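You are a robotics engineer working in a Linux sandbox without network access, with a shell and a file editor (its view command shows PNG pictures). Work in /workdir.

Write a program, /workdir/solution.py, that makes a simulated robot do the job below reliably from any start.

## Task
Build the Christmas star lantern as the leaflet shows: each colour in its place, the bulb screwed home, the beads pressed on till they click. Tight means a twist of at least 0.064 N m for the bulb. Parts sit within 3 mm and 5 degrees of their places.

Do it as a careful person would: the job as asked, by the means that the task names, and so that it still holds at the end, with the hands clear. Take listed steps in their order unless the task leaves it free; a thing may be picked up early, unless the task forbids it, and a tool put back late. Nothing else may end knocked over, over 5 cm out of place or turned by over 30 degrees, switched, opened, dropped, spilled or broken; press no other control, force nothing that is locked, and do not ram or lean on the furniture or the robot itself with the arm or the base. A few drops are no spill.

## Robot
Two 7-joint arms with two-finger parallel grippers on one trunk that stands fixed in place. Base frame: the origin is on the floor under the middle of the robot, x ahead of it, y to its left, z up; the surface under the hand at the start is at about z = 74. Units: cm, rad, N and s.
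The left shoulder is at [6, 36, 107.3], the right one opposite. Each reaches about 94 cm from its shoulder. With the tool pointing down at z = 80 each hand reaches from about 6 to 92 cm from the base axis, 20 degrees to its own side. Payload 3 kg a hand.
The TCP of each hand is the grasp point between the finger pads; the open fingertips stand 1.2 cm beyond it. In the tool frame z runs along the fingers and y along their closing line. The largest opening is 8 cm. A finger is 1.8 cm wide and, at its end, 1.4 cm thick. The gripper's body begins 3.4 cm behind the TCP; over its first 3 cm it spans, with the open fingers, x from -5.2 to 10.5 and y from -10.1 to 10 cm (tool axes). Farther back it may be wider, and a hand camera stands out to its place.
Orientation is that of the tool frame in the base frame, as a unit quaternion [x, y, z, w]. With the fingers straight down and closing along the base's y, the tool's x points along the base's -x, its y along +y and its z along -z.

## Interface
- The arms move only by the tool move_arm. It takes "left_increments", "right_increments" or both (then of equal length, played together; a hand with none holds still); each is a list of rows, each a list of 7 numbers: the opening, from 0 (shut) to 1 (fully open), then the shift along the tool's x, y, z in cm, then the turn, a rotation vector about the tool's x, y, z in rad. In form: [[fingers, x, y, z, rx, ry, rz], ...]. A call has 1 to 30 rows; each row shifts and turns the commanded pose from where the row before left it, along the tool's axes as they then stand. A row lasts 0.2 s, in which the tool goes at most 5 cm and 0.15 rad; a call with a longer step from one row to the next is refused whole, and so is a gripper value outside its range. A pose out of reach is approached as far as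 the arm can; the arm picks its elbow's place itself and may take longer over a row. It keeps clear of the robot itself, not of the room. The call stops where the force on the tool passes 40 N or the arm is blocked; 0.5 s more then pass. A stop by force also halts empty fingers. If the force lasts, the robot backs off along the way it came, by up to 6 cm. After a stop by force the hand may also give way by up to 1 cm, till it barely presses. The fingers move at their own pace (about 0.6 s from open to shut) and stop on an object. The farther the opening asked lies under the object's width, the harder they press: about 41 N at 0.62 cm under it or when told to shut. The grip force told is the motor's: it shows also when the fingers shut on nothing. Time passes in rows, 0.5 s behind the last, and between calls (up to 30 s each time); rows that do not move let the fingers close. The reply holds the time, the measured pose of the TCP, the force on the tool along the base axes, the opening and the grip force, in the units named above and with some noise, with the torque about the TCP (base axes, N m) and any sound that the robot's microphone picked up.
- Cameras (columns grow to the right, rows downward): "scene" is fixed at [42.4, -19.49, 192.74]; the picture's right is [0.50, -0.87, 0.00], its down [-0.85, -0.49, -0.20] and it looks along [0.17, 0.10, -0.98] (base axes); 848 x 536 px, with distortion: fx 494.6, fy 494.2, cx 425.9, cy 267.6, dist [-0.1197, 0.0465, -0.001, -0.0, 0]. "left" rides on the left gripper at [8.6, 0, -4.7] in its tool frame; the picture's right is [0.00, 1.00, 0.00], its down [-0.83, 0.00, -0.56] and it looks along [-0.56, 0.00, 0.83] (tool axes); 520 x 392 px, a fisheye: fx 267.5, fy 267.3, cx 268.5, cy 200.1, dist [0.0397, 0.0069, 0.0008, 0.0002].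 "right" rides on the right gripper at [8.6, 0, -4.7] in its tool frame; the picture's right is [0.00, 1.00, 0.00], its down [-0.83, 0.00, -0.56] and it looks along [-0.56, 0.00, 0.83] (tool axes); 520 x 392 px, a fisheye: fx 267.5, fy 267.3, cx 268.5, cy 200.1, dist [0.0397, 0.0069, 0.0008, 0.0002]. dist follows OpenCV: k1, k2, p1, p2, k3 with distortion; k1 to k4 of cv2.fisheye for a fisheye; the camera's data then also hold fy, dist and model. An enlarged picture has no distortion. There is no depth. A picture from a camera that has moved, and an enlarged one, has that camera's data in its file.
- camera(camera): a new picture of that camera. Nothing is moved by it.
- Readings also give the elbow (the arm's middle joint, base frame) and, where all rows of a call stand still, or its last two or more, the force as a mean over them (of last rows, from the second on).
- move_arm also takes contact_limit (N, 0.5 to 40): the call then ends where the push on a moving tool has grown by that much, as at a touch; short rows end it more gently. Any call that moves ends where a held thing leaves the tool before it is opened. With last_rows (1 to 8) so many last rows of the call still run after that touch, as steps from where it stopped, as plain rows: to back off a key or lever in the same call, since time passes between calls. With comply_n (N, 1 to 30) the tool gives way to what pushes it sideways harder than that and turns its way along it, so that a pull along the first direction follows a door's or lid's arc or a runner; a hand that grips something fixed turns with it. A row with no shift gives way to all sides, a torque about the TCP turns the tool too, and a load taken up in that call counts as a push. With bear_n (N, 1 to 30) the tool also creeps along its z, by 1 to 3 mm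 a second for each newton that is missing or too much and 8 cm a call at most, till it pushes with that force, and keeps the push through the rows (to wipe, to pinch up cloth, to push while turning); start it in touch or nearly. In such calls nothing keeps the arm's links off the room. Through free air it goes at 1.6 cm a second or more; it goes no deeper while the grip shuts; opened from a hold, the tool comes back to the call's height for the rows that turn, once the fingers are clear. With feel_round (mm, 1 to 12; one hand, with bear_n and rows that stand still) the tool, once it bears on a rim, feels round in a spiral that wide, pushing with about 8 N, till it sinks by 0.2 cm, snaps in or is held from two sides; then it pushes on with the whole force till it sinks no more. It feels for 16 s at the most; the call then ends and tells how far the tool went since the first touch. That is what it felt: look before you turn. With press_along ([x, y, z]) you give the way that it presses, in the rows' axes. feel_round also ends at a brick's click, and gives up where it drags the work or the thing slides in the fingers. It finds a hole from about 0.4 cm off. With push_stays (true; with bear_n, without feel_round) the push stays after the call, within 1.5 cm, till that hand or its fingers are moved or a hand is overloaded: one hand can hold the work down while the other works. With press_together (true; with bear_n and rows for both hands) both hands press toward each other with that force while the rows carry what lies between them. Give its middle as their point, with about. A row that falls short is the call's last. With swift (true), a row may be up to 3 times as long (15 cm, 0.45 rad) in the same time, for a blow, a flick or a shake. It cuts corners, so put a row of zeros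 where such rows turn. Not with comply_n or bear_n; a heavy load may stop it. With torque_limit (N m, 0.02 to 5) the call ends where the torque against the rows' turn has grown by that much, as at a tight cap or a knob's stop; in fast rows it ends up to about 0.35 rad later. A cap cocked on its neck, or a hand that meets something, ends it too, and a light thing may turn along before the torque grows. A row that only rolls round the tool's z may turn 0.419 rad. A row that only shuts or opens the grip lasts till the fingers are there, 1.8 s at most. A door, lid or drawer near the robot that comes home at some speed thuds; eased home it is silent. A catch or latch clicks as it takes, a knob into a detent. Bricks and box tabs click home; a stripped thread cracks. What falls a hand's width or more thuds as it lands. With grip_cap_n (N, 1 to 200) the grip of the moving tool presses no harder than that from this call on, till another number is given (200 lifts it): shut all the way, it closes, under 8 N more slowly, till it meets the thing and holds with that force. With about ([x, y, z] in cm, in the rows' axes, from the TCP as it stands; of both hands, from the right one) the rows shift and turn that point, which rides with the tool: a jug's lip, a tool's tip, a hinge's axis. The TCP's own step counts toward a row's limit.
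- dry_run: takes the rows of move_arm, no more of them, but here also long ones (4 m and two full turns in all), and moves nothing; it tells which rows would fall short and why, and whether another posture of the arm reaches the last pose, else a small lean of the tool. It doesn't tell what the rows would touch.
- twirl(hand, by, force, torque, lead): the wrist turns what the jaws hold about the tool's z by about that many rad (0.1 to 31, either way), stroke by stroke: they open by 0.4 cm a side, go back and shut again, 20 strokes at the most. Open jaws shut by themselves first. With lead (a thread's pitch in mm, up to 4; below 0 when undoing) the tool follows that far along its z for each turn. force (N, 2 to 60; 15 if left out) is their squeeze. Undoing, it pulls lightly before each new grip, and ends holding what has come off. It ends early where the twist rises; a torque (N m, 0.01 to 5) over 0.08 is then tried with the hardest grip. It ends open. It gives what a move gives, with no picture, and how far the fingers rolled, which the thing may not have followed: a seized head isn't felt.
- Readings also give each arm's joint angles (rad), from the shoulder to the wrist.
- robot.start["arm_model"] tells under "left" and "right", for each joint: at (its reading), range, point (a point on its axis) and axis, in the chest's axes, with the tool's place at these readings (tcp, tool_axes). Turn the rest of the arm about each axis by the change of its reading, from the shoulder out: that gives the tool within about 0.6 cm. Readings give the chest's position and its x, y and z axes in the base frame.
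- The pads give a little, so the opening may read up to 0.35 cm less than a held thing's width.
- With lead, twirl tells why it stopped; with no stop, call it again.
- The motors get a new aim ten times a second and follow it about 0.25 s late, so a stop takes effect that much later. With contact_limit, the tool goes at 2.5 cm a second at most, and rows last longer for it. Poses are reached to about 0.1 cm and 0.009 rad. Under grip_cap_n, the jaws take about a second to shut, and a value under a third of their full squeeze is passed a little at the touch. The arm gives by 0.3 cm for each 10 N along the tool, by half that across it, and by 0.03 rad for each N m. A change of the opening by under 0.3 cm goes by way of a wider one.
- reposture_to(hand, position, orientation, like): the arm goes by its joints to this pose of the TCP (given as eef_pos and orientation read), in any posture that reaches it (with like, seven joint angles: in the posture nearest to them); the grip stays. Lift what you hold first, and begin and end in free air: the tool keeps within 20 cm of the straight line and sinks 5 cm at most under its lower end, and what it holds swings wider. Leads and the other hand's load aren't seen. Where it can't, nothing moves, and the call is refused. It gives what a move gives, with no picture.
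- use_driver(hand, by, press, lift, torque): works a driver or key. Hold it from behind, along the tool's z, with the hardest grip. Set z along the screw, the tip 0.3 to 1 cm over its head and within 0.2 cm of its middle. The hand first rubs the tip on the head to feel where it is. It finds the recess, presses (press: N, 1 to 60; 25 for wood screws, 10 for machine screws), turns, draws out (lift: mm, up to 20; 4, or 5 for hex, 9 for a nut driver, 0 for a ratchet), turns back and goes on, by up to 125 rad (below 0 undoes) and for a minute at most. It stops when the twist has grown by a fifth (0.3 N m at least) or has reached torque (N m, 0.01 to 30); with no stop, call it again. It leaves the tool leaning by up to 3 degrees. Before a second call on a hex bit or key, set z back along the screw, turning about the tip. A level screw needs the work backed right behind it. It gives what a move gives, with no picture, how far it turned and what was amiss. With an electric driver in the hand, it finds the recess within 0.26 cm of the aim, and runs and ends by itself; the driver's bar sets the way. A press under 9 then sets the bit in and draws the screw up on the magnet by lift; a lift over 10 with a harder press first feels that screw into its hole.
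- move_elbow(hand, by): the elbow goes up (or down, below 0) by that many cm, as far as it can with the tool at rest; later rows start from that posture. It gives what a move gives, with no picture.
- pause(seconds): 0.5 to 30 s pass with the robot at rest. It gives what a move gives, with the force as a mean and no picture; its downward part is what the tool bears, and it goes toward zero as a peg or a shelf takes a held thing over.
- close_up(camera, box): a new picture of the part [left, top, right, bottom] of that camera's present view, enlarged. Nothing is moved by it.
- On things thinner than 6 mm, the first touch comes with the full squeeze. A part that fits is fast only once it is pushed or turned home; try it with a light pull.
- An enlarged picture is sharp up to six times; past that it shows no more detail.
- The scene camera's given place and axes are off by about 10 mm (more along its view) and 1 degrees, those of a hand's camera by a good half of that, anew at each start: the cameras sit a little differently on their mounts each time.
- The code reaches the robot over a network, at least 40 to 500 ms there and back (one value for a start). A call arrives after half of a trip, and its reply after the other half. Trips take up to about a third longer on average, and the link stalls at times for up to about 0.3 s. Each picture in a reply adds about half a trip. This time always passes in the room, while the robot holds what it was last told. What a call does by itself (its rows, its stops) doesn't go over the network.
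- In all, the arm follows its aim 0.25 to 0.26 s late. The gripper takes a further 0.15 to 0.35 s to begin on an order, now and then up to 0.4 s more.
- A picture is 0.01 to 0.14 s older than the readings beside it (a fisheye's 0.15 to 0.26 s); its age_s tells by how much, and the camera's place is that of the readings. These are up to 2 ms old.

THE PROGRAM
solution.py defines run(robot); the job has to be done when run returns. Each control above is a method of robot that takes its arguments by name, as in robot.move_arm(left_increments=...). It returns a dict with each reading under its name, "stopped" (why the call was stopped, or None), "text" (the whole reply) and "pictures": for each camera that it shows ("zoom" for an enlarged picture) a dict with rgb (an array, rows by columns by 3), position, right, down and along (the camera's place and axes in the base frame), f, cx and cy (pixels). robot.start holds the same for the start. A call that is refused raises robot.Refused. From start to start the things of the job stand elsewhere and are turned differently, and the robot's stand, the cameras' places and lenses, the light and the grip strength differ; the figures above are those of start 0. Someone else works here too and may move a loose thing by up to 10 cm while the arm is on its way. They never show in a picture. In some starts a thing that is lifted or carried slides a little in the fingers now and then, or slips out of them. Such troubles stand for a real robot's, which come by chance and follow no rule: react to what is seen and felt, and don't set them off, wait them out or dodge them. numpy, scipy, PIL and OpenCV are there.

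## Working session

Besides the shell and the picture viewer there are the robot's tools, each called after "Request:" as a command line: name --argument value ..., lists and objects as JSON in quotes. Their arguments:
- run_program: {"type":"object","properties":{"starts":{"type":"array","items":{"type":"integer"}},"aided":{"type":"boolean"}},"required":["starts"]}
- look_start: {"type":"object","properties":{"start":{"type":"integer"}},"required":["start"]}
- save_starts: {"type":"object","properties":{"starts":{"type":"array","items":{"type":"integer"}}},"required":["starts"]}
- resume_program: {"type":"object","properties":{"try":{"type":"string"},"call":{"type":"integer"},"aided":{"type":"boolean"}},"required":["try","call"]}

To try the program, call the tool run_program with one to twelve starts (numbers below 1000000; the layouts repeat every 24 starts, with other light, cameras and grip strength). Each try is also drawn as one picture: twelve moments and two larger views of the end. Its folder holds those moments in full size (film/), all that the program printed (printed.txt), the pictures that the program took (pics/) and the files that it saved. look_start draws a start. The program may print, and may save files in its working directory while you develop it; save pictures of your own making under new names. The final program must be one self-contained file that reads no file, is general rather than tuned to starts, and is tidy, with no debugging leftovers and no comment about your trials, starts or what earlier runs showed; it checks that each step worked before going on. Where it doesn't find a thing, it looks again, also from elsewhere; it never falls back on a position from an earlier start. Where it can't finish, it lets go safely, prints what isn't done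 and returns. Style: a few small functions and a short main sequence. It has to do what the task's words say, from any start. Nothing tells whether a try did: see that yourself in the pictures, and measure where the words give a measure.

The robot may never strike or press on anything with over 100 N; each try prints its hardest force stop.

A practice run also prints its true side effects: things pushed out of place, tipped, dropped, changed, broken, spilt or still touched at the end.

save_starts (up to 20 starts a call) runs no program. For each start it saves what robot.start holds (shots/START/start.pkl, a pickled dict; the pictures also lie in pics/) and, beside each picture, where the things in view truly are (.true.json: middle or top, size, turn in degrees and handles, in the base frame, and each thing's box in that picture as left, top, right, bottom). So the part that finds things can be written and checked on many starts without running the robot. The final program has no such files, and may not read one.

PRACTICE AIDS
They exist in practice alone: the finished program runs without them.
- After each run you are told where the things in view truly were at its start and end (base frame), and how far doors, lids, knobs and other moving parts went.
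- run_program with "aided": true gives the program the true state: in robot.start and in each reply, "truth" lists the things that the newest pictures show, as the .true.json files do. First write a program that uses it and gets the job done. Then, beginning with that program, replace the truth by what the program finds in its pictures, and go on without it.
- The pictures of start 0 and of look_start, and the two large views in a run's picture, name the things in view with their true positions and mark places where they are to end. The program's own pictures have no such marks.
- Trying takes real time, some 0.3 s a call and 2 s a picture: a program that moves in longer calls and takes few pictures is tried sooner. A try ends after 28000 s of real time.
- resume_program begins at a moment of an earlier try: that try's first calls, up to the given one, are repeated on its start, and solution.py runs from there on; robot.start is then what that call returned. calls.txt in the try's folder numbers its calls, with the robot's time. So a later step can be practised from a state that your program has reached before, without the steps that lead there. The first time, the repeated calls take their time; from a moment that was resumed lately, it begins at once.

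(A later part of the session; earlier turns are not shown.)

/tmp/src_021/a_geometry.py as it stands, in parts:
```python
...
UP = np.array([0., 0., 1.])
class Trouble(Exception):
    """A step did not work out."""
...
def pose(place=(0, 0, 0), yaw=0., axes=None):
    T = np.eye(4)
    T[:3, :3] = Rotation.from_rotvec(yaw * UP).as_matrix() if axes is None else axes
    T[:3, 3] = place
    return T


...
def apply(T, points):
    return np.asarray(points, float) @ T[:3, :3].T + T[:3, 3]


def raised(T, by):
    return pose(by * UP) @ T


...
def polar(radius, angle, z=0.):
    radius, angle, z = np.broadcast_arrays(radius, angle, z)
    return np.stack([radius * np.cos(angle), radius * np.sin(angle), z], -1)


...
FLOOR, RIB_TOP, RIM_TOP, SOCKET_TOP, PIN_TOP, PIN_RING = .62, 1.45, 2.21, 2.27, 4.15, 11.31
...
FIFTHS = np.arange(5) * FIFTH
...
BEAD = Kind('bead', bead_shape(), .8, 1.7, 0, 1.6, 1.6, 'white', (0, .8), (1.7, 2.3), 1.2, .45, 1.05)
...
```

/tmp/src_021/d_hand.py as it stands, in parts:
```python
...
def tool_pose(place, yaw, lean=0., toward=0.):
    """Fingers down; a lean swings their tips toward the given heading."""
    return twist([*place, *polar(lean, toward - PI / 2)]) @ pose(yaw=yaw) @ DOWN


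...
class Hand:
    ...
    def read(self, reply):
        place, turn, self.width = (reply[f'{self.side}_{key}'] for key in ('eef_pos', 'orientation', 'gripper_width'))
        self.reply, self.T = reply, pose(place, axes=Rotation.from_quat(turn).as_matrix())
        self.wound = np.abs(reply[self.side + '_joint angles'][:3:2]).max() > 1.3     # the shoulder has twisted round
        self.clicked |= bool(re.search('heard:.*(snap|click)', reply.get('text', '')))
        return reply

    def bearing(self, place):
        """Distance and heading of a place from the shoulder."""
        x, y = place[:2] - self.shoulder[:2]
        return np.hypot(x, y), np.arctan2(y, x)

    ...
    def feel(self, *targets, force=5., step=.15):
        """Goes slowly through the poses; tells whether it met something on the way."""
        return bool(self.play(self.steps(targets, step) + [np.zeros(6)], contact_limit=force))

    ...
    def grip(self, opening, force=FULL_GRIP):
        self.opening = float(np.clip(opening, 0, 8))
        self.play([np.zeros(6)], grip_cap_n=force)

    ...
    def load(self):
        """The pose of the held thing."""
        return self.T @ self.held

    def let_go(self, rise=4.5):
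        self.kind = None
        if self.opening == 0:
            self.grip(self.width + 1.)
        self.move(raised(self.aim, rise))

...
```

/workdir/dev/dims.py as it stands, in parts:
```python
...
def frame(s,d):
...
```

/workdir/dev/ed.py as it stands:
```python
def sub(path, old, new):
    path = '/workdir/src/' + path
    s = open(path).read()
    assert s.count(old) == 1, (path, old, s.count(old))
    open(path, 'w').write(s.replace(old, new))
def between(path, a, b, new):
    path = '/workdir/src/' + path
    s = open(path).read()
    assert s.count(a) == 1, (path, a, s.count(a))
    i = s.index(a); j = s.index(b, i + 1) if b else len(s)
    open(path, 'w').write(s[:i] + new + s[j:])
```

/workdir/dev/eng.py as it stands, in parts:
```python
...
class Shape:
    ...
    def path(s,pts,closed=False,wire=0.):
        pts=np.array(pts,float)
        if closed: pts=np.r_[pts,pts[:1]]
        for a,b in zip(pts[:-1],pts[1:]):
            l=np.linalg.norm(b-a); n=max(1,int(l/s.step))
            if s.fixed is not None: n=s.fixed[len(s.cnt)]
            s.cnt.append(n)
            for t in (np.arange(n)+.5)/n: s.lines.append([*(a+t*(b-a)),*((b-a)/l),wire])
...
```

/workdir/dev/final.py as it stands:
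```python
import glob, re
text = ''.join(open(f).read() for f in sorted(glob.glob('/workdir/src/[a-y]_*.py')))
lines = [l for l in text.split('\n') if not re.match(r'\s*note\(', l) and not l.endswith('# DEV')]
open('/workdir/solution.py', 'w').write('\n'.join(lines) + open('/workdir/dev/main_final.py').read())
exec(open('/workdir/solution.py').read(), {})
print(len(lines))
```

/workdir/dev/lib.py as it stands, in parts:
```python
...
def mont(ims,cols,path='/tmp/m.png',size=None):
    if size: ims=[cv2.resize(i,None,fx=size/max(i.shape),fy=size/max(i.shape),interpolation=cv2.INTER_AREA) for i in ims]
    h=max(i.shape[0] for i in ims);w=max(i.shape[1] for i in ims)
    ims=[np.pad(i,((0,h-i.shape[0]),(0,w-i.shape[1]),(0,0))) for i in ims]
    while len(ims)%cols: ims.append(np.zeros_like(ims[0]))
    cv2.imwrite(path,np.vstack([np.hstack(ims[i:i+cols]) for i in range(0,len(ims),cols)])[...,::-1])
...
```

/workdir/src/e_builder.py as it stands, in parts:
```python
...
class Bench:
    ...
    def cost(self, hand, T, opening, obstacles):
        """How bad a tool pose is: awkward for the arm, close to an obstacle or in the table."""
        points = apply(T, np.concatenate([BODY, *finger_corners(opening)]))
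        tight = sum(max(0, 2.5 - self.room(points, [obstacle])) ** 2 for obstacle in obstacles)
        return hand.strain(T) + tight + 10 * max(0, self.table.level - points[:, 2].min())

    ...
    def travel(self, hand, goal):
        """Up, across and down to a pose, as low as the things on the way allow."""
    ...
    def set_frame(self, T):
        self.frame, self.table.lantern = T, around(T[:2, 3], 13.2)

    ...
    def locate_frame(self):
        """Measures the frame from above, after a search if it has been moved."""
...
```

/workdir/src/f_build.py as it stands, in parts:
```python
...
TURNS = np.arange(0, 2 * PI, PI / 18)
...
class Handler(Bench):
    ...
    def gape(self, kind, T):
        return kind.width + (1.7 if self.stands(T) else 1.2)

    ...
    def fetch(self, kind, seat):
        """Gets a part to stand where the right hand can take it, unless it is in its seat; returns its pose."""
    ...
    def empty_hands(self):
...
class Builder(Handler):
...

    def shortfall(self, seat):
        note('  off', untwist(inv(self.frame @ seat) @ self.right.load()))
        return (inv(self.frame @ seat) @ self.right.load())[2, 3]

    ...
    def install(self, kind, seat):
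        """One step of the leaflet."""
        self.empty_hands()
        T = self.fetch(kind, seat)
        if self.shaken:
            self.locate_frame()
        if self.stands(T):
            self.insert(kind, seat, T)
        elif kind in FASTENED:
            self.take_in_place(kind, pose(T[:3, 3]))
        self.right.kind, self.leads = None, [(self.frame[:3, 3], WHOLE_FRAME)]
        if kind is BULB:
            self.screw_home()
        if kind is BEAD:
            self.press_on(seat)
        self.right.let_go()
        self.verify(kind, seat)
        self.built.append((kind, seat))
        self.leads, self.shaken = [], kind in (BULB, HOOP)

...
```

View /tmp/m.png

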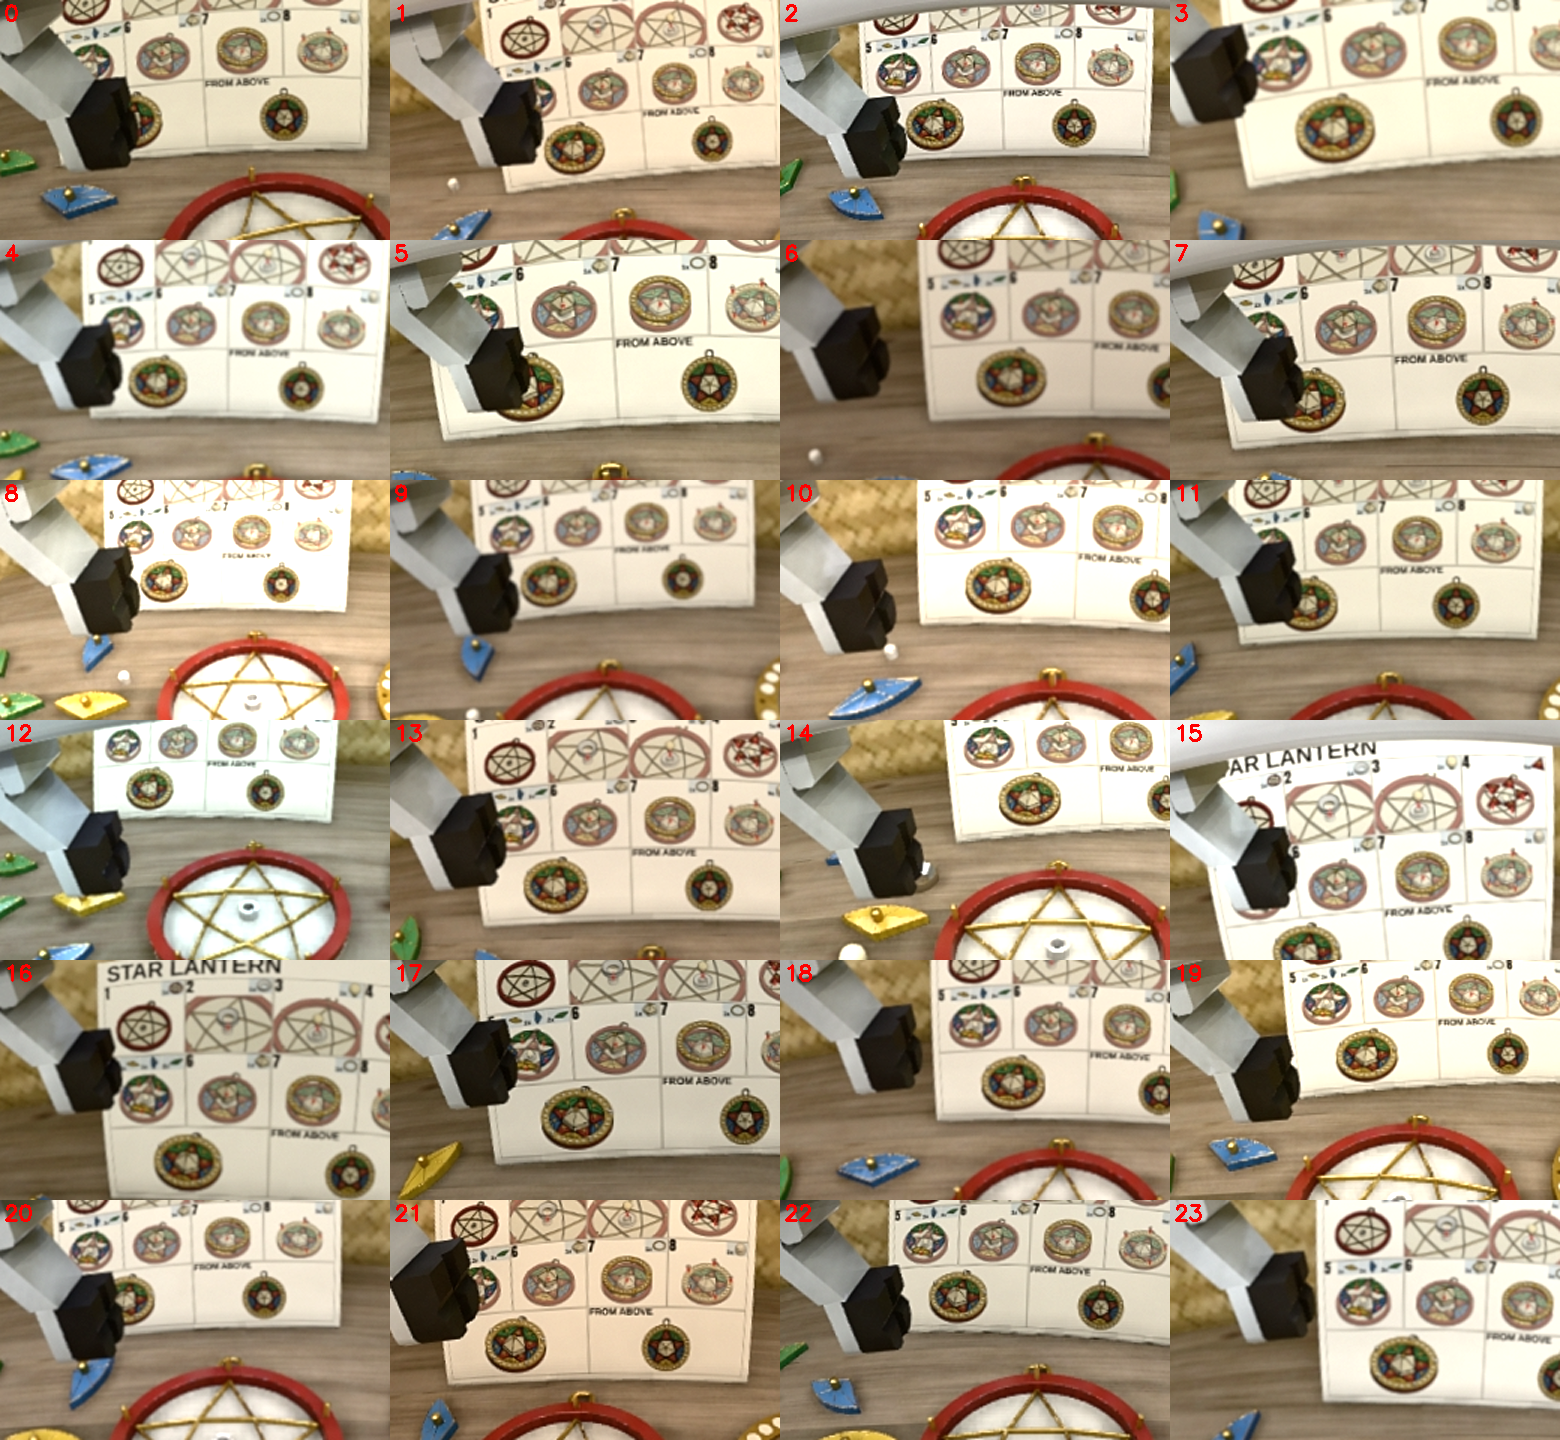

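Request:
run_program --starts '[118,119,120,121,122,123]'

```text
start 118: the program ran to its end; ended at 1335 s after 570 calls; force stops 0; side effects: none; picture: runs/022_start118/film.png
truly, at the start (base frame, cm): lantern frame middle [74.6, -13.6, 76.1], turned -90.0 degrees; star point middle [57.4, -34.5, 75.4], turned -91.0 degrees; fan pane middle [94.4, 28.4, 75.4], turned -62.0 degrees; star point middle [55.7, -42.2, 75.4], turned 175.0 degrees; fan pane middle [67.2, 6.5, 75.4], turned -90.0 degrees; star point middle [62.0, -68.7, 75.4], turned -153.0 degrees; fan pane middle [75.4, 7.2, 75.4], turned -89.0 degrees; star point middle [56.9, -57.8, 75.4], turned -15.0 degrees; fan pane middle [85.3, 12.8, 75.4], turned 58.0 degrees; star point middle [55.5, -0.4, 75.4], turned 148.0 degrees; fan pane middle [72.9, 33.3, 75.4], turned 169.0 degrees; shell dome middle [79.2, -44.7, 77.7], turned -91.0 degrees; reflector middle [67.1, 21.7, 74.7], turned 31.0 degrees; hoop middle [77.5, -45.5, 74.4], turned -76.0 degrees; bulb middle [55.4, 11.4, 76.0], turned -102.0 degrees; bead middle [60.8, 10.4, 74.8], turned -71.0 degrees
truly, at the end (base frame, cm): lantern frame middle [74.5, -13.4, 76.1], turned -90.0 degrees; star point middle [67.1, -9.2, 76.0], turned 54.0 degrees; fan pane middle [79.3, -8.8, 76.0], turned -54.0 degrees; star point middle [67.1, -17.6, 76.0], turned 125.0 degrees; fan pane middle [70.4, -20.9, 76.0], turned 161.0 degrees; star point middle [75.3, -6.7, 76.0], turned -18.0 degrees; fan pane middle [65.1, -13.3, 76.0], turned 90.0 degrees; star point middle [75.2, -20.2, 76.0], turned -162.0 degrees; fan pane middle [70.5, -5.9, 76.0], turned 18.0 degrees; star point middle [80.3, -13.4, 76.0], turned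 -90.0 degrees; fan pane middle [79.5, -18.1, 76.0], turned -126.0 degrees; shell dome middle [72.5, -13.4, 78.3], turned -90.0 degrees; hoop middle [73.0, -13.4, 76.7], turned -90.0 degrees; bead middle [65.4, 6.0, 74.8], turned -62.0 degrees; bead middle [56.9, 36.0, 74.8], turned 103.0 degrees; bead middle [53.0, -14.7, 74.8], turned 74.0 degrees
Mishap: the star point is no longer there.
Mishap: the right arm did not get there: out of reach.
Mishap: the right arm did not get there: stopped in row 12 (right hand): the held thing left the tool; the commanded pose is now the measured one.
Mishap: the right arm did not get there: out of reach.
Mishap: the right arm did not get there: out of reach.
Mishap: the right arm did not get there: out of reach.
Mishap: the right arm did not get there: out of reach.
Mishap: the right arm did not get there: out of reach.
Not done: bead, bead, bead, bead, bead.

start 119: the program ran to its end; ended at 1019 s after 442 calls; force stops 0; side effects: none; picture: runs/022_start119/film.png
truly, at the start (base frame, cm): lantern frame middle [67.8, -29.9, 76.1], turned -85.0 degrees; star point middle [42.7, -48.0, 75.4], turned 143.0 degrees; fan pane middle [75.6, 13.1, 75.4], turned 92.0 degrees; star point middle [48.9, -57.1, 75.4], turned -91.0 degrees; fan pane middle [55.1, -9.0, 75.4], turned -89.0 degrees; star point middle [46.9, -67.2, 75.4], turned -72.0 degrees; fan pane middle [63.5, -8.2, 75.4], turned -105.0 degrees; star point middle [57.7, -84.9, 75.4], turned -148.0 degrees; fan pane middle [83.1, -5.2, 75.4], turned -33.0 degrees; star point middle [46.6, -17.8, 75.4], turned 156.0 degrees; fan pane middle [67.4, 6.0, 75.4], turned -74.0 degrees; shell dome middle [67.5, -61.7, 77.7], turned -55.0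 degrees; reflector middle [49.9, 22.5, 74.7], turned 131.0 degrees; hoop middle [69.6, -61.6, 74.4], turned -62.0 degrees; bulb middle [56.5, 5.7, 76.0], turned 19.0 degrees; bead middle [44.8, -4.0, 74.8], turned 56.0 degrees
truly, at the end (base frame, cm): lantern frame middle [67.4, -31.2, 76.1], turned -86.0 degrees; star point middle [59.9, -27.4, 76.0], turned 58.0 degrees; fan pane middle [72.1, -26.4, 76.0], turned -50.0 degrees; star point middle [60.4, -35.9, 76.0], turned 130.0 degrees; fan pane middle [63.0, -24.0, 76.0], turned 21.0 degrees; star point middle [68.5, -38.1, 76.0], turned -158.0 degrees; fan pane middle [58.0, -31.8, 76.0], turned 94.0 degrees; star point middle [73.1, -30.9, 76.0], turned -87.0 degrees; fan pane middle [64.1, -39.1, 76.0], turned 166.0 degrees; star point middle [67.7, -24.2, 76.0], turned -14.0 degrees; fan pane middle [72.6, -35.7, 76.0], turned -123.0 degrees; shell dome middle [65.7, -31.7, 78.3], turned -14.0 degrees; reflector middle [65.8, -31.3, 75.2], turned 84.0 degrees; hoop middle [65.9, -31.2, 76.7], turned -15.0 degrees; bulb middle [65.9, -31.3, 77.0], turned -8.0 degrees; bead middle [56.3, -25.3, 78.0], turned 9.0 degrees
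The lantern is built.

start 120: the program ran to its end; ended at 1107 s after 480 calls; force stops 0; side effects: none; picture: runs/022_start120/film.png
truly, at the start (base frame, cm): lantern frame middle [70.5, -15.0, 76.1], turned -2.0 degrees; star point middle [54.6, -33.6, 75.4], turned -96.0 degrees; fan pane middle [90.7, 23.7, 75.4], turned -110.0 degrees; star point middle [54.6, -41.5, 75.4], turned -90.0 degrees; fan pane middle [62.2, 6.5, 75.4], turned -90.0 degrees; star point middle [54.2, -70.3, 75.4], turned -155.0 degrees; fan pane middle [69.2, 8.0, 75.4], turned -85.0 degrees; star point middle [49.6, -53.8, 75.4], turned 86.0 degrees; fan pane middle [80.8, 8.8, 75.4], turned -98.0 degrees; star point middle [54.3, 9.0, 75.4], turned -86.0 degrees; fan pane middle [70.3, 24.4, 75.4], turned -92.0 degrees; shell dome middle [74.0, -46.8, 77.7], turned -85.0 degrees; reflector middle [60.0, 32.2, 74.7], turned 61.0 degrees; hoop middle [73.5, -49.9, 74.4], turned -100.0 degrees; bulb middle [51.2, 16.2, 76.0], turned 45.0 degrees; bead middle [63.7, 15.3, 74.8], turned 96.0 degrees
truly, at the end (base frame, cm): lantern frame middle [70.3, -15.6, 76.1], turned -3.0 degrees; star point middle [70.7, -10.0, 76.0], turned -3.0 degrees; fan pane middle [75.2, -11.0, 76.0], turned -39.0 degrees; star point middle [65.8, -22.8, 76.0], turned 142.0 degrees; fan pane middle [62.6, -19.3, 76.0], turned 106.0 degrees; star point middle [74.3, -23.2, 76.0], turned -147.0 degrees; fan pane middle [69.8, -25.1, 76.0], turned 177.0 degrees; star point middle [63.5, -14.6, 76.0], turned 69.0 degrees; fan pane middle [77.7, -20.0, 76.0], turned -111.0 degrees; star point middle [77.2, -15.3, 76.0], turned -75.0 degrees; fan pane middle [65.8,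 -10.5, 76.0], turned 34.0 degrees; shell dome middle [69.8, -17.2, 78.3], turned -75.0 degrees; reflector middle [70.2, -17.1, 75.2], turned 8.0 degrees; hoop middle [70.3, -17.2, 76.7], turned -75.0 degrees; bulb middle [70.3, -17.1, 77.0], turned 32.0 degrees; bead middle [63.2, -26.0, 78.0], turned 58.0 degrees
Mishap: the right arm did not get there: stopped in row 9 (right hand): the held thing left the tool; the commanded pose is now the measured one.
The lantern is built.

start 121: the program ran to its end; ended at 948 s after 443 calls; force stops 0; side effects: none; picture: runs/022_start121/film.png
truly, at the start (base frame, cm): lantern frame middle [65.6, -21.4, 76.1], turned -87.0 degrees; star point middle [43.7, -37.0, 75.4], turned 24.0 degrees; fan pane middle [69.2, 16.6, 75.4], turned -81.0 degrees; star point middle [48.7, -46.3, 75.4], turned -90.0 degrees; fan pane middle [57.9, 0.7, 75.4], turned -96.0 degrees; star point middle [47.9, -59.0, 75.4], turned -98.0 degrees; fan pane middle [65.7, 3.0, 75.4], turned -87.0 degrees; star point middle [65.4, -71.2, 75.4], turned 140.0 degrees; fan pane middle [75.7, 2.4, 75.4], turned -49.0 degrees; star point middle [48.7, -1.7, 75.4], turned 47.0 degrees; fan pane middle [58.5, 26.4, 75.4], turned -76.0 degrees; shell dome middle [66.9, -49.6, 77.7], turned -67.0 degrees; reflector middle [59.3, 14.8, 74.7], turned -149.0 degrees; hoop middle [67.7, -50.7, 74.4], turned -89.0 degrees; bulb middle [45.1, 12.3, 76.0], turned -161.0 degrees; bead middle [86.5, 6.9, 74.8], turned -72.0 degrees
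truly, at the end (base frame, cm): lantern frame middle [65.2, -21.8, 76.1], turned -89.0 degrees; star point middle [65.7, -15.0, 76.0], turned -17.0 degrees; fan pane middle [70.0, -17.0, 76.0], turned -53.0 degrees; star point middle [57.8, -17.7, 76.0], turned 56.0 degrees; fan pane middle [61.5, -29.6, 76.0], turned 163.0 degrees; star point middle [58.0, -26.2, 76.0], turned 128.0 degrees; fan pane middle [55.8, -22.1, 76.0], turned 91.0 degrees; star point middle [71.0, -21.7, 76.0], turned -88.0 degrees; fan pane middle [61.2, -14.4, 76.0], turned 19.0 degrees; star point middle [66.1, -28.7, 76.0], turned -161.0 degrees; fan pane middle [70.2, -26.3, 76.0], turned -124.0 degrees; shell dome middle [63.6, -22.4, 78.3], turned -17.0 degrees; hoop middle [63.7, -21.9, 76.7], turned -89.0 degrees; bead middle [75.0, -21.6, 78.0], turned 77.0 degrees; bead middle [54.7, -28.7, 78.0], turned 135.0 degrees; bead middle [54.4, -15.5, 78.0], turned 123.0 degrees
The lantern is built.

start 122: the program ran to its end; ended at 1220 s after 563 calls; force stops 0; side effects: none; picture: runs/022_start122/film.png
truly, at the start (base frame, cm): lantern frame middle [68.8, -21.7, 76.1], turned -91.0 degrees; star point middle [48.1, -34.3, 75.4], turned 58.0 degrees; fan pane middle [85.3, 17.6, 75.4], turned -20.0 degrees; star point middle [63.9, -75.1, 75.4], turned 168.0 degrees; fan pane middle [58.1, 4.6, 75.4], turned -84.0 degrees; star point middle [49.1, -52.6, 75.4], turned -80.0 degrees; fan pane middle [68.6, 6.0, 75.4], turned 97.0 degrees; star point middle [50.4, -73.4, 75.4], turned 137.0 degrees; fan pane middle [79.4, 1.3, 75.4], turned 64.0 degrees; star point middle [48.5, -1.8, 75.4], turned -151.0 degrees; fan pane middle [68.1, 20.0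, 75.4], turned 85.0 degrees; shell dome middle [64.0, -52.5, 77.7], turned -79.0 degrees; reflector middle [59.4, 16.7, 74.7], turned -83.0 degrees; hoop middle [68.7, -53.4, 74.4], turned -83.0 degrees; bulb middle [47.7, 12.8, 76.0], turned 176.0 degrees; bead middle [50.1, 7.4, 74.8], turned -178.0 degrees
truly, at the end (base frame, cm): lantern frame middle [68.6, -22.4, 76.1], turned -91.0 degrees; star point middle [74.3, -22.5, 76.0], turned -91.0 degrees; fan pane middle [73.6, -17.8, 76.0], turned -55.0 degrees; star point middle [61.3, -17.9, 76.0], turned 53.0 degrees; fan pane middle [64.6, -14.8, 76.0], turned 17.0 degrees; star point middle [69.4, -15.6, 76.0], turned -19.0 degrees; fan pane middle [59.2, -22.1, 76.0], turned 88.0 degrees; star point middle [69.2, -29.2, 76.0], turned -162.0 degrees; fan pane middle [64.5, -30.0, 76.0], turned 161.0 degrees; star point middle [61.2, -26.5, 76.0], turned 124.0 degrees; fan pane middle [73.3, -27.2, 76.0], turned -127.0 degrees; shell dome middle [66.8, -22.8, 78.3], turned -20.0 degrees; hoop middle [67.0, -22.4, 76.7], turned -91.0 degrees; bead middle [70.7, -11.7, 78.0], turned -178.0 degrees; bead middle [78.3, -22.6, 78.0], turned -85.0 degrees; bead middle [58.0, -15.5, 78.0], turned 102.0 degrees
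Mishap: the right arm did not get there: stopped in row 10 (right hand): the held thing left the tool; the commanded pose is now the measured one.
Mishap: the right arm did not get there: stopped in row 8 (right hand): the held thing left the tool; the commanded pose is now the measured one.
Mishap: the right arm did not get there: stopped in row 12 (right hand): the held thing left the tool; the commanded pose is now the measured one.
The lantern is built.

start 123: the program ran to its end; ended at 1337 s after 567 calls; force stops 0; side effects: none; picture: runs/022_start123/film.png
truly, at the start (base frame, cm): lantern frame middle [62.4, -15.4, 76.1], turned -90.0 degrees; star point middle [46.2, -34.3, 75.4], turned -95.0 degrees; fan pane middle [83.9, 18.3, 75.4], turned 3.0 degrees; star point middle [49.6, -41.5, 75.4], turned -90.0 degrees; fan pane middle [55.4, 7.9, 75.4], turned -88.0 degrees; star point middle [48.7, -50.5, 75.4], turned 170.0 degrees; fan pane middle [66.3, 6.8, 75.4], turned 94.0 degrees; star point middle [52.5, -67.5, 75.4], turned -177.0 degrees; fan pane middle [77.6, 6.8, 75.4], turned 40.0 degrees; star point middle [42.8, -2.0, 75.4], turned 160.0 degrees; fan pane middle [63.6, 32.5, 75.4], turned -36.0 degrees; shell dome middle [64.9, -37.9, 77.7], turned -94.0 degrees; reflector middle [56.3, 21.0, 74.7], turned -7.0 degrees; hoop middle [66.2, -42.3, 74.4], turned -93.0 degrees; bulb middle [65.9, 19.4, 76.0], turned -58.0 degrees; bead middle [50.1, 29.7, 74.8], turned -9.0 degrees
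truly, at the end (base frame, cm): lantern frame middle [62.0, -15.7, 76.1], turned -90.0 degrees; star point middle [62.6, -22.5, 76.0], turned -162.0 degrees; fan pane middle [66.8, -20.3, 76.0], turned -126.0 degrees; star point middle [62.7, -8.7, 76.0], turned -18.0 degrees; fan pane middle [57.9, -8.1, 76.0], turned 18.0 degrees; star point middle [67.6, -15.7, 76.0], turned -90.0 degrees; fan pane middle [52.6, -15.6, 76.0], turned 90.0 degrees; star point middle [54.6, -19.9, 76.0], turned 127.0 degrees; fan pane middle [57.8, -23.2, 76.0], turned 162.0 degrees; star point middle [54.6, -11.4, 76.0], turned 54.0 degrees; fan pane middle [66.8, -11.0, 76.0], turned -55.0 degrees; shell dome middle [60.3, -16.1, 78.3], turned -18.0 degrees; hoop middle [60.5, -15.7, 76.7], turned -90.0 degrees; bead middle [64.0, -5.0, 78.0], turned 40.0 degrees; bead middle [51.2, -22.3, 78.0], turned 61.0 degrees; bead middle [71.7, -15.8, 78.0], turned -173.0 degrees
Mishap: the bulb is no longer there.
The lantern is built.
```

```bash
cd /workdir; cat dev/chk.py | head -50; ls runs/022_start118; tail -12 runs/022_start118/calls.txt; python3 - <<'E'
import json,numpy as np
for s in range(24):
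    t=json.load(open(f'/workdir/shots/{s}/pics/000_scene.true.json'))['things'][0]
    a=np.radians(t['yaw']+90); c=np.array(t['centre'][:2])-1.5*np.array([np.cos(a),np.sin(a)])
    pins=c+11.31*np.c_[np.cos(a+np.arange(5)*1.2566),np.sin(a+np.arange(5)*1.2566)]
    print(s,c.round(1),t['yaw'],np.linalg.norm(pins-[6,-36],axis=1).max().round(1))
E
```

```text
from dims import *
CAM=None
offs=[]
for v in L:
    T=pose(v['pose'][0],R=v['pose'][1]); X=inv(T)@v['view'].raw; offs.append(np.r_[X[:3,3],Rot.from_matrix(X[:3,:3]).as_rotvec()])
offs=np.array(offs); m=offs.mean(0); print(m,offs.std(0))
for vi,v in enumerate(L):
    n=tag(v); s=build(n,D); w=v['view']; w.T=w.raw@mount(D); T=opose(n,D); E,ids=outline(s,T,w); u,nn,g=profiles(w,T,E,8); off,st=peaks(g)
    x,q=refine(nn,off,st,np.zeros(2),np.full(2,10.),[3,3,2,2,1,1,1]); d=np.linalg.norm(w.T[:3,3]-apply(T,E[:,:3]).mean(0))
    dw=v['pose'][1]@(offs[vi,:3]-m[:3])
    print(vi,n,'imgshift cm',x*d/w.f,'q %.2f'%q.mean(),'raw-tcp in cam',w.T[:3,:3].T@dw,'world',dw, v['pose'][0])
calls.txt
film
film.png
pics
printed.txt
solution.py
559 1311.0 s move_arm
560 1312.2 s pause
561 1316.4 s move_arm
562 1317.6 s pause
563 1318.9 s move_arm
564 1319.0 s close_up
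565 1324.7 s move_arm
566 1326.0 s move_arm
567 1327.4 s move_arm
568 1332.2 s move_arm
569 1333.4 s pause
570 1334.7 s move_arm
0 [ 70.4 -16.5] -2.0 78.6
1 [ 64.1 -21.6] -88.0 71.0
2 [ 67.3 -21.7] -91.0 74.0
3 [ 60.9 -15.4] -90.0 69.3
4 [ 62.2 -16.4] -91.0 70.2
5 [ 64.8 -16.6] -88.0 72.9
6 [ 67.1 -19.5] -96.0 74.0
7 [ 64.9 -15.8] -89.0 73.1
8 [ 70.5 -24.5] -90.0 76.7
9 [ 66.1 -10.9] -92.0 75.5
10 [ 67.6 -15.3] -90.0 75.8
11 [ 61.6 -11.1] -92.0 71.2
12 [ 67.6 -30.1] -92.0 73.1
13 [ 71.1 -20. ] -90.0 78.1
14 [ 61.7 -30. ] -91.0 67.3
15 [ 62.5 -15. ] -90.0 71.0
16 [ 57.9 -19.1] -87.0 65.6
17 [ 64.6 -26.3] -89.0 70.6
18 [ 66.9 -19.6] -93.0 73.9
19 [ 66.4 -25.4] -96.0 72.3
20 [ 69.6 -24.3] -90.0 75.8
21 [ 66.6 -31.3] -91.0 72.1
22 [ 73.1 -13.6] -90.0 81.5
23 [ 66.3 -30. ] -85.0 71.9
```

View /workdir/runs/022_start118/film.png

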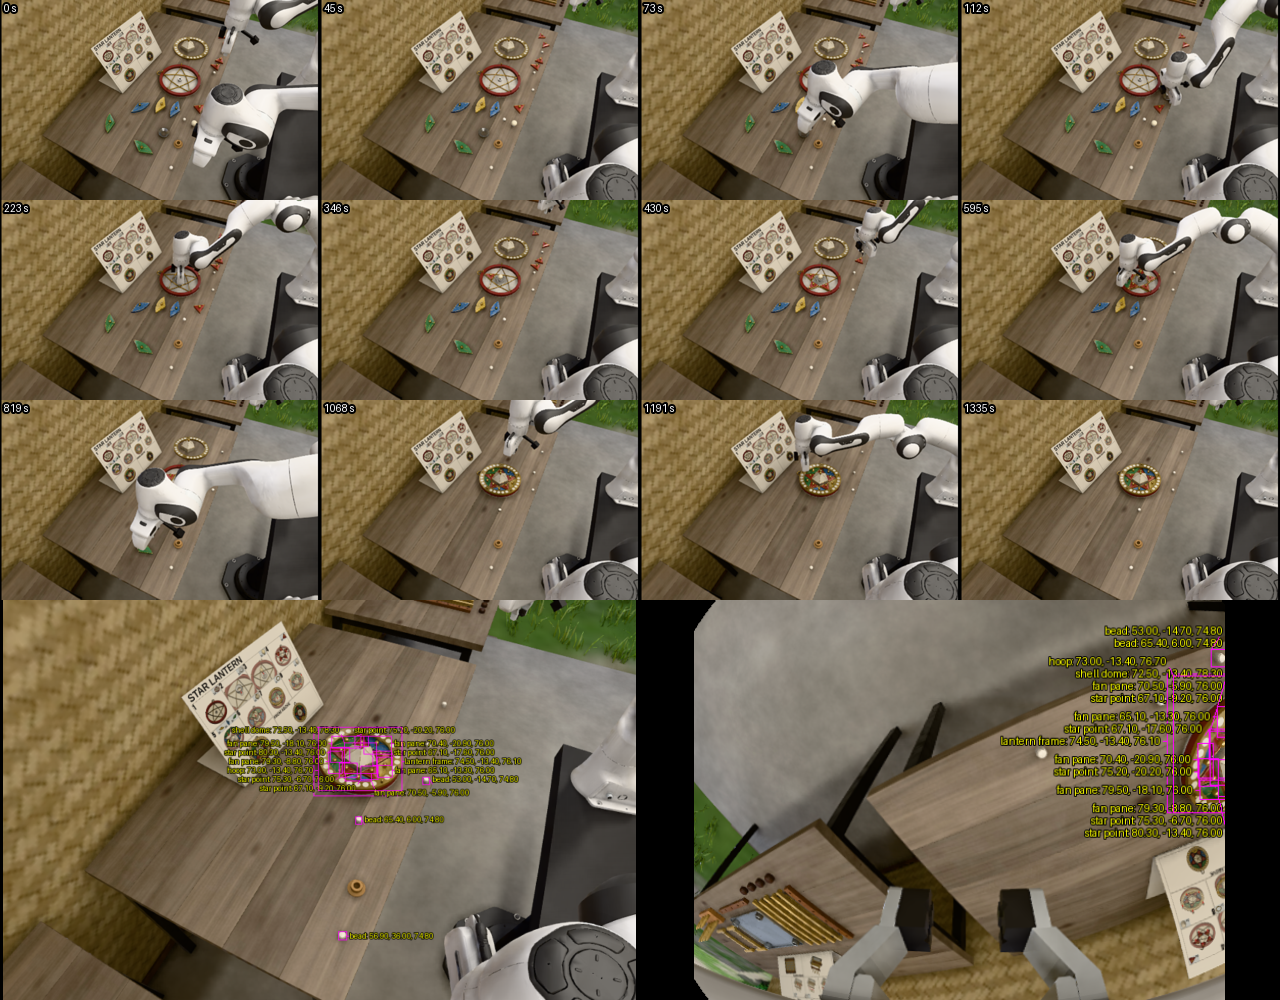

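```bash
cd /workdir; cat > /tmp/e.py <<'E'
exec(open('/workdir/dev/ed.py').read())
sub('f_build.py', '''    def shortfall(self, seat):
''', '''    def draw_near(self, by):
        """Draws the lantern by its nearest pin toward the right shoulder."""
        self.locate_frame()
        hand, obstacles = self.right, self.obstacles()
        pin = min(polar(PIN_RING, FIFTHS), key=lambda place: hand.bearing(apply(self.frame, place))[0])
        grips = [self.frame @ tool_pose(pin + (PIN_TOP + .4) * UP, yaw) for yaw in TURNS]
        hand.opening, self.shaken = self.gape(BEAD, self.frame), True
        self.travel(hand, raised(min(grips, key=lambda T: self.cost(hand, T, hand.opening, obstacles)), 2))
        hand.feel(raised(hand.aim, -2))
        hand.grip(0)
        if hand.width < .2:
            raise Trouble('the fingers did not get the pin')
        start = hand.aim
        hand.feel(self.frame @ pose(by * pin / PIN_RING) @ inv(self.frame) @ start, force=12., step=.3)
        self.set_frame(hand.aim @ inv(start) @ self.frame)
        hand.let_go()

    def shortfall(self, seat):
''')
sub('f_build.py', '''        self.empty_hands()
        T = self.fetch(kind, seat)
''', '''        self.empty_hands()
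        slack = self.right.slack(self.frame @ seat @ tool_pose(kind.hold * UP, 0))
        if slack < 1:
            self.draw_near(2.7 - slack)
        T = self.fetch(kind, seat)
''')
E
python3 /tmp/e.py; python3 dev/final.py
```

```text
1438
```

```bash
cd /workdir; cat > /tmp/e.py <<'E'
exec(open('/workdir/dev/ed.py').read())
sub('f_build.py', "self.gape(BEAD, self.frame), True", "BEAD.width + 1.5, True")
sub('f_build.py', """        start = hand.aim
        hand.feel(self.frame @ pose(by * pin / PIN_RING) @ inv(self.frame) @ start, force=12., step=.3)
        self.set_frame(hand.aim @ inv(start) @ self.frame)
""", """        start, pull = hand.T, self.frame[:3, :3] @ pin / PIN_RING
        hand.feel(pose(by * pull) @ hand.aim, force=12., step=.3)
        self.set_frame(pose((hand.T - start)[:3, 3] @ pull * pull) @ self.frame)
""")
E
python3 /tmp/e.py; python3 dev/final.py; python3 - <<'E'
exec(open('/workdir/dev/lib.py').read())
ims=[]
for s in (119,120,121,122,123):
    f=sorted(glob.glob(f'/workdir/runs/022_start{s}/pics/*zoom*.png'),key=lambda f:int(os.path.basename(f).split('_')[0]))
    g=sorted(glob.glob(f'/workdir/runs/022_start{s}/film/*.png'))
    print(len(f),g[-3:])
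    im=cv2.imread([x for x in g if os.path.basename(x).startswith('11')][0])[...,::-1]; print(im.shape)
    ims.append(im)
mont(ims,3)
E
```

```text
1438
89 ['/workdir/runs/022_start119/film/09_640s.png', '/workdir/runs/022_start119/film/10_879s.png', '/workdir/runs/022_start119/film/11_1019s.png']
(400, 640, 3)
97 ['/workdir/runs/022_start120/film/09_845s.png', '/workdir/runs/022_start120/film/10_989s.png', '/workdir/runs/022_start120/film/11_1107s.png']
(400, 640, 3)
94 ['/workdir/runs/022_start121/film/09_611s.png', '/workdir/runs/022_start121/film/10_800s.png', '/workdir/runs/022_start121/film/11_948s.png']
(400, 640, 3)
101 ['/workdir/runs/022_start122/film/09_863s.png', '/workdir/runs/022_start122/film/10_1121s.png', '/workdir/runs/022_start122/film/11_1220s.png']
(400, 640, 3)
119 ['/workdir/runs/022_start123/film/09_987s.png', '/workdir/runs/022_start123/film/10_1155s.png', '/workdir/runs/022_start123/film/11_1337s.png']
(400, 640, 3)
```

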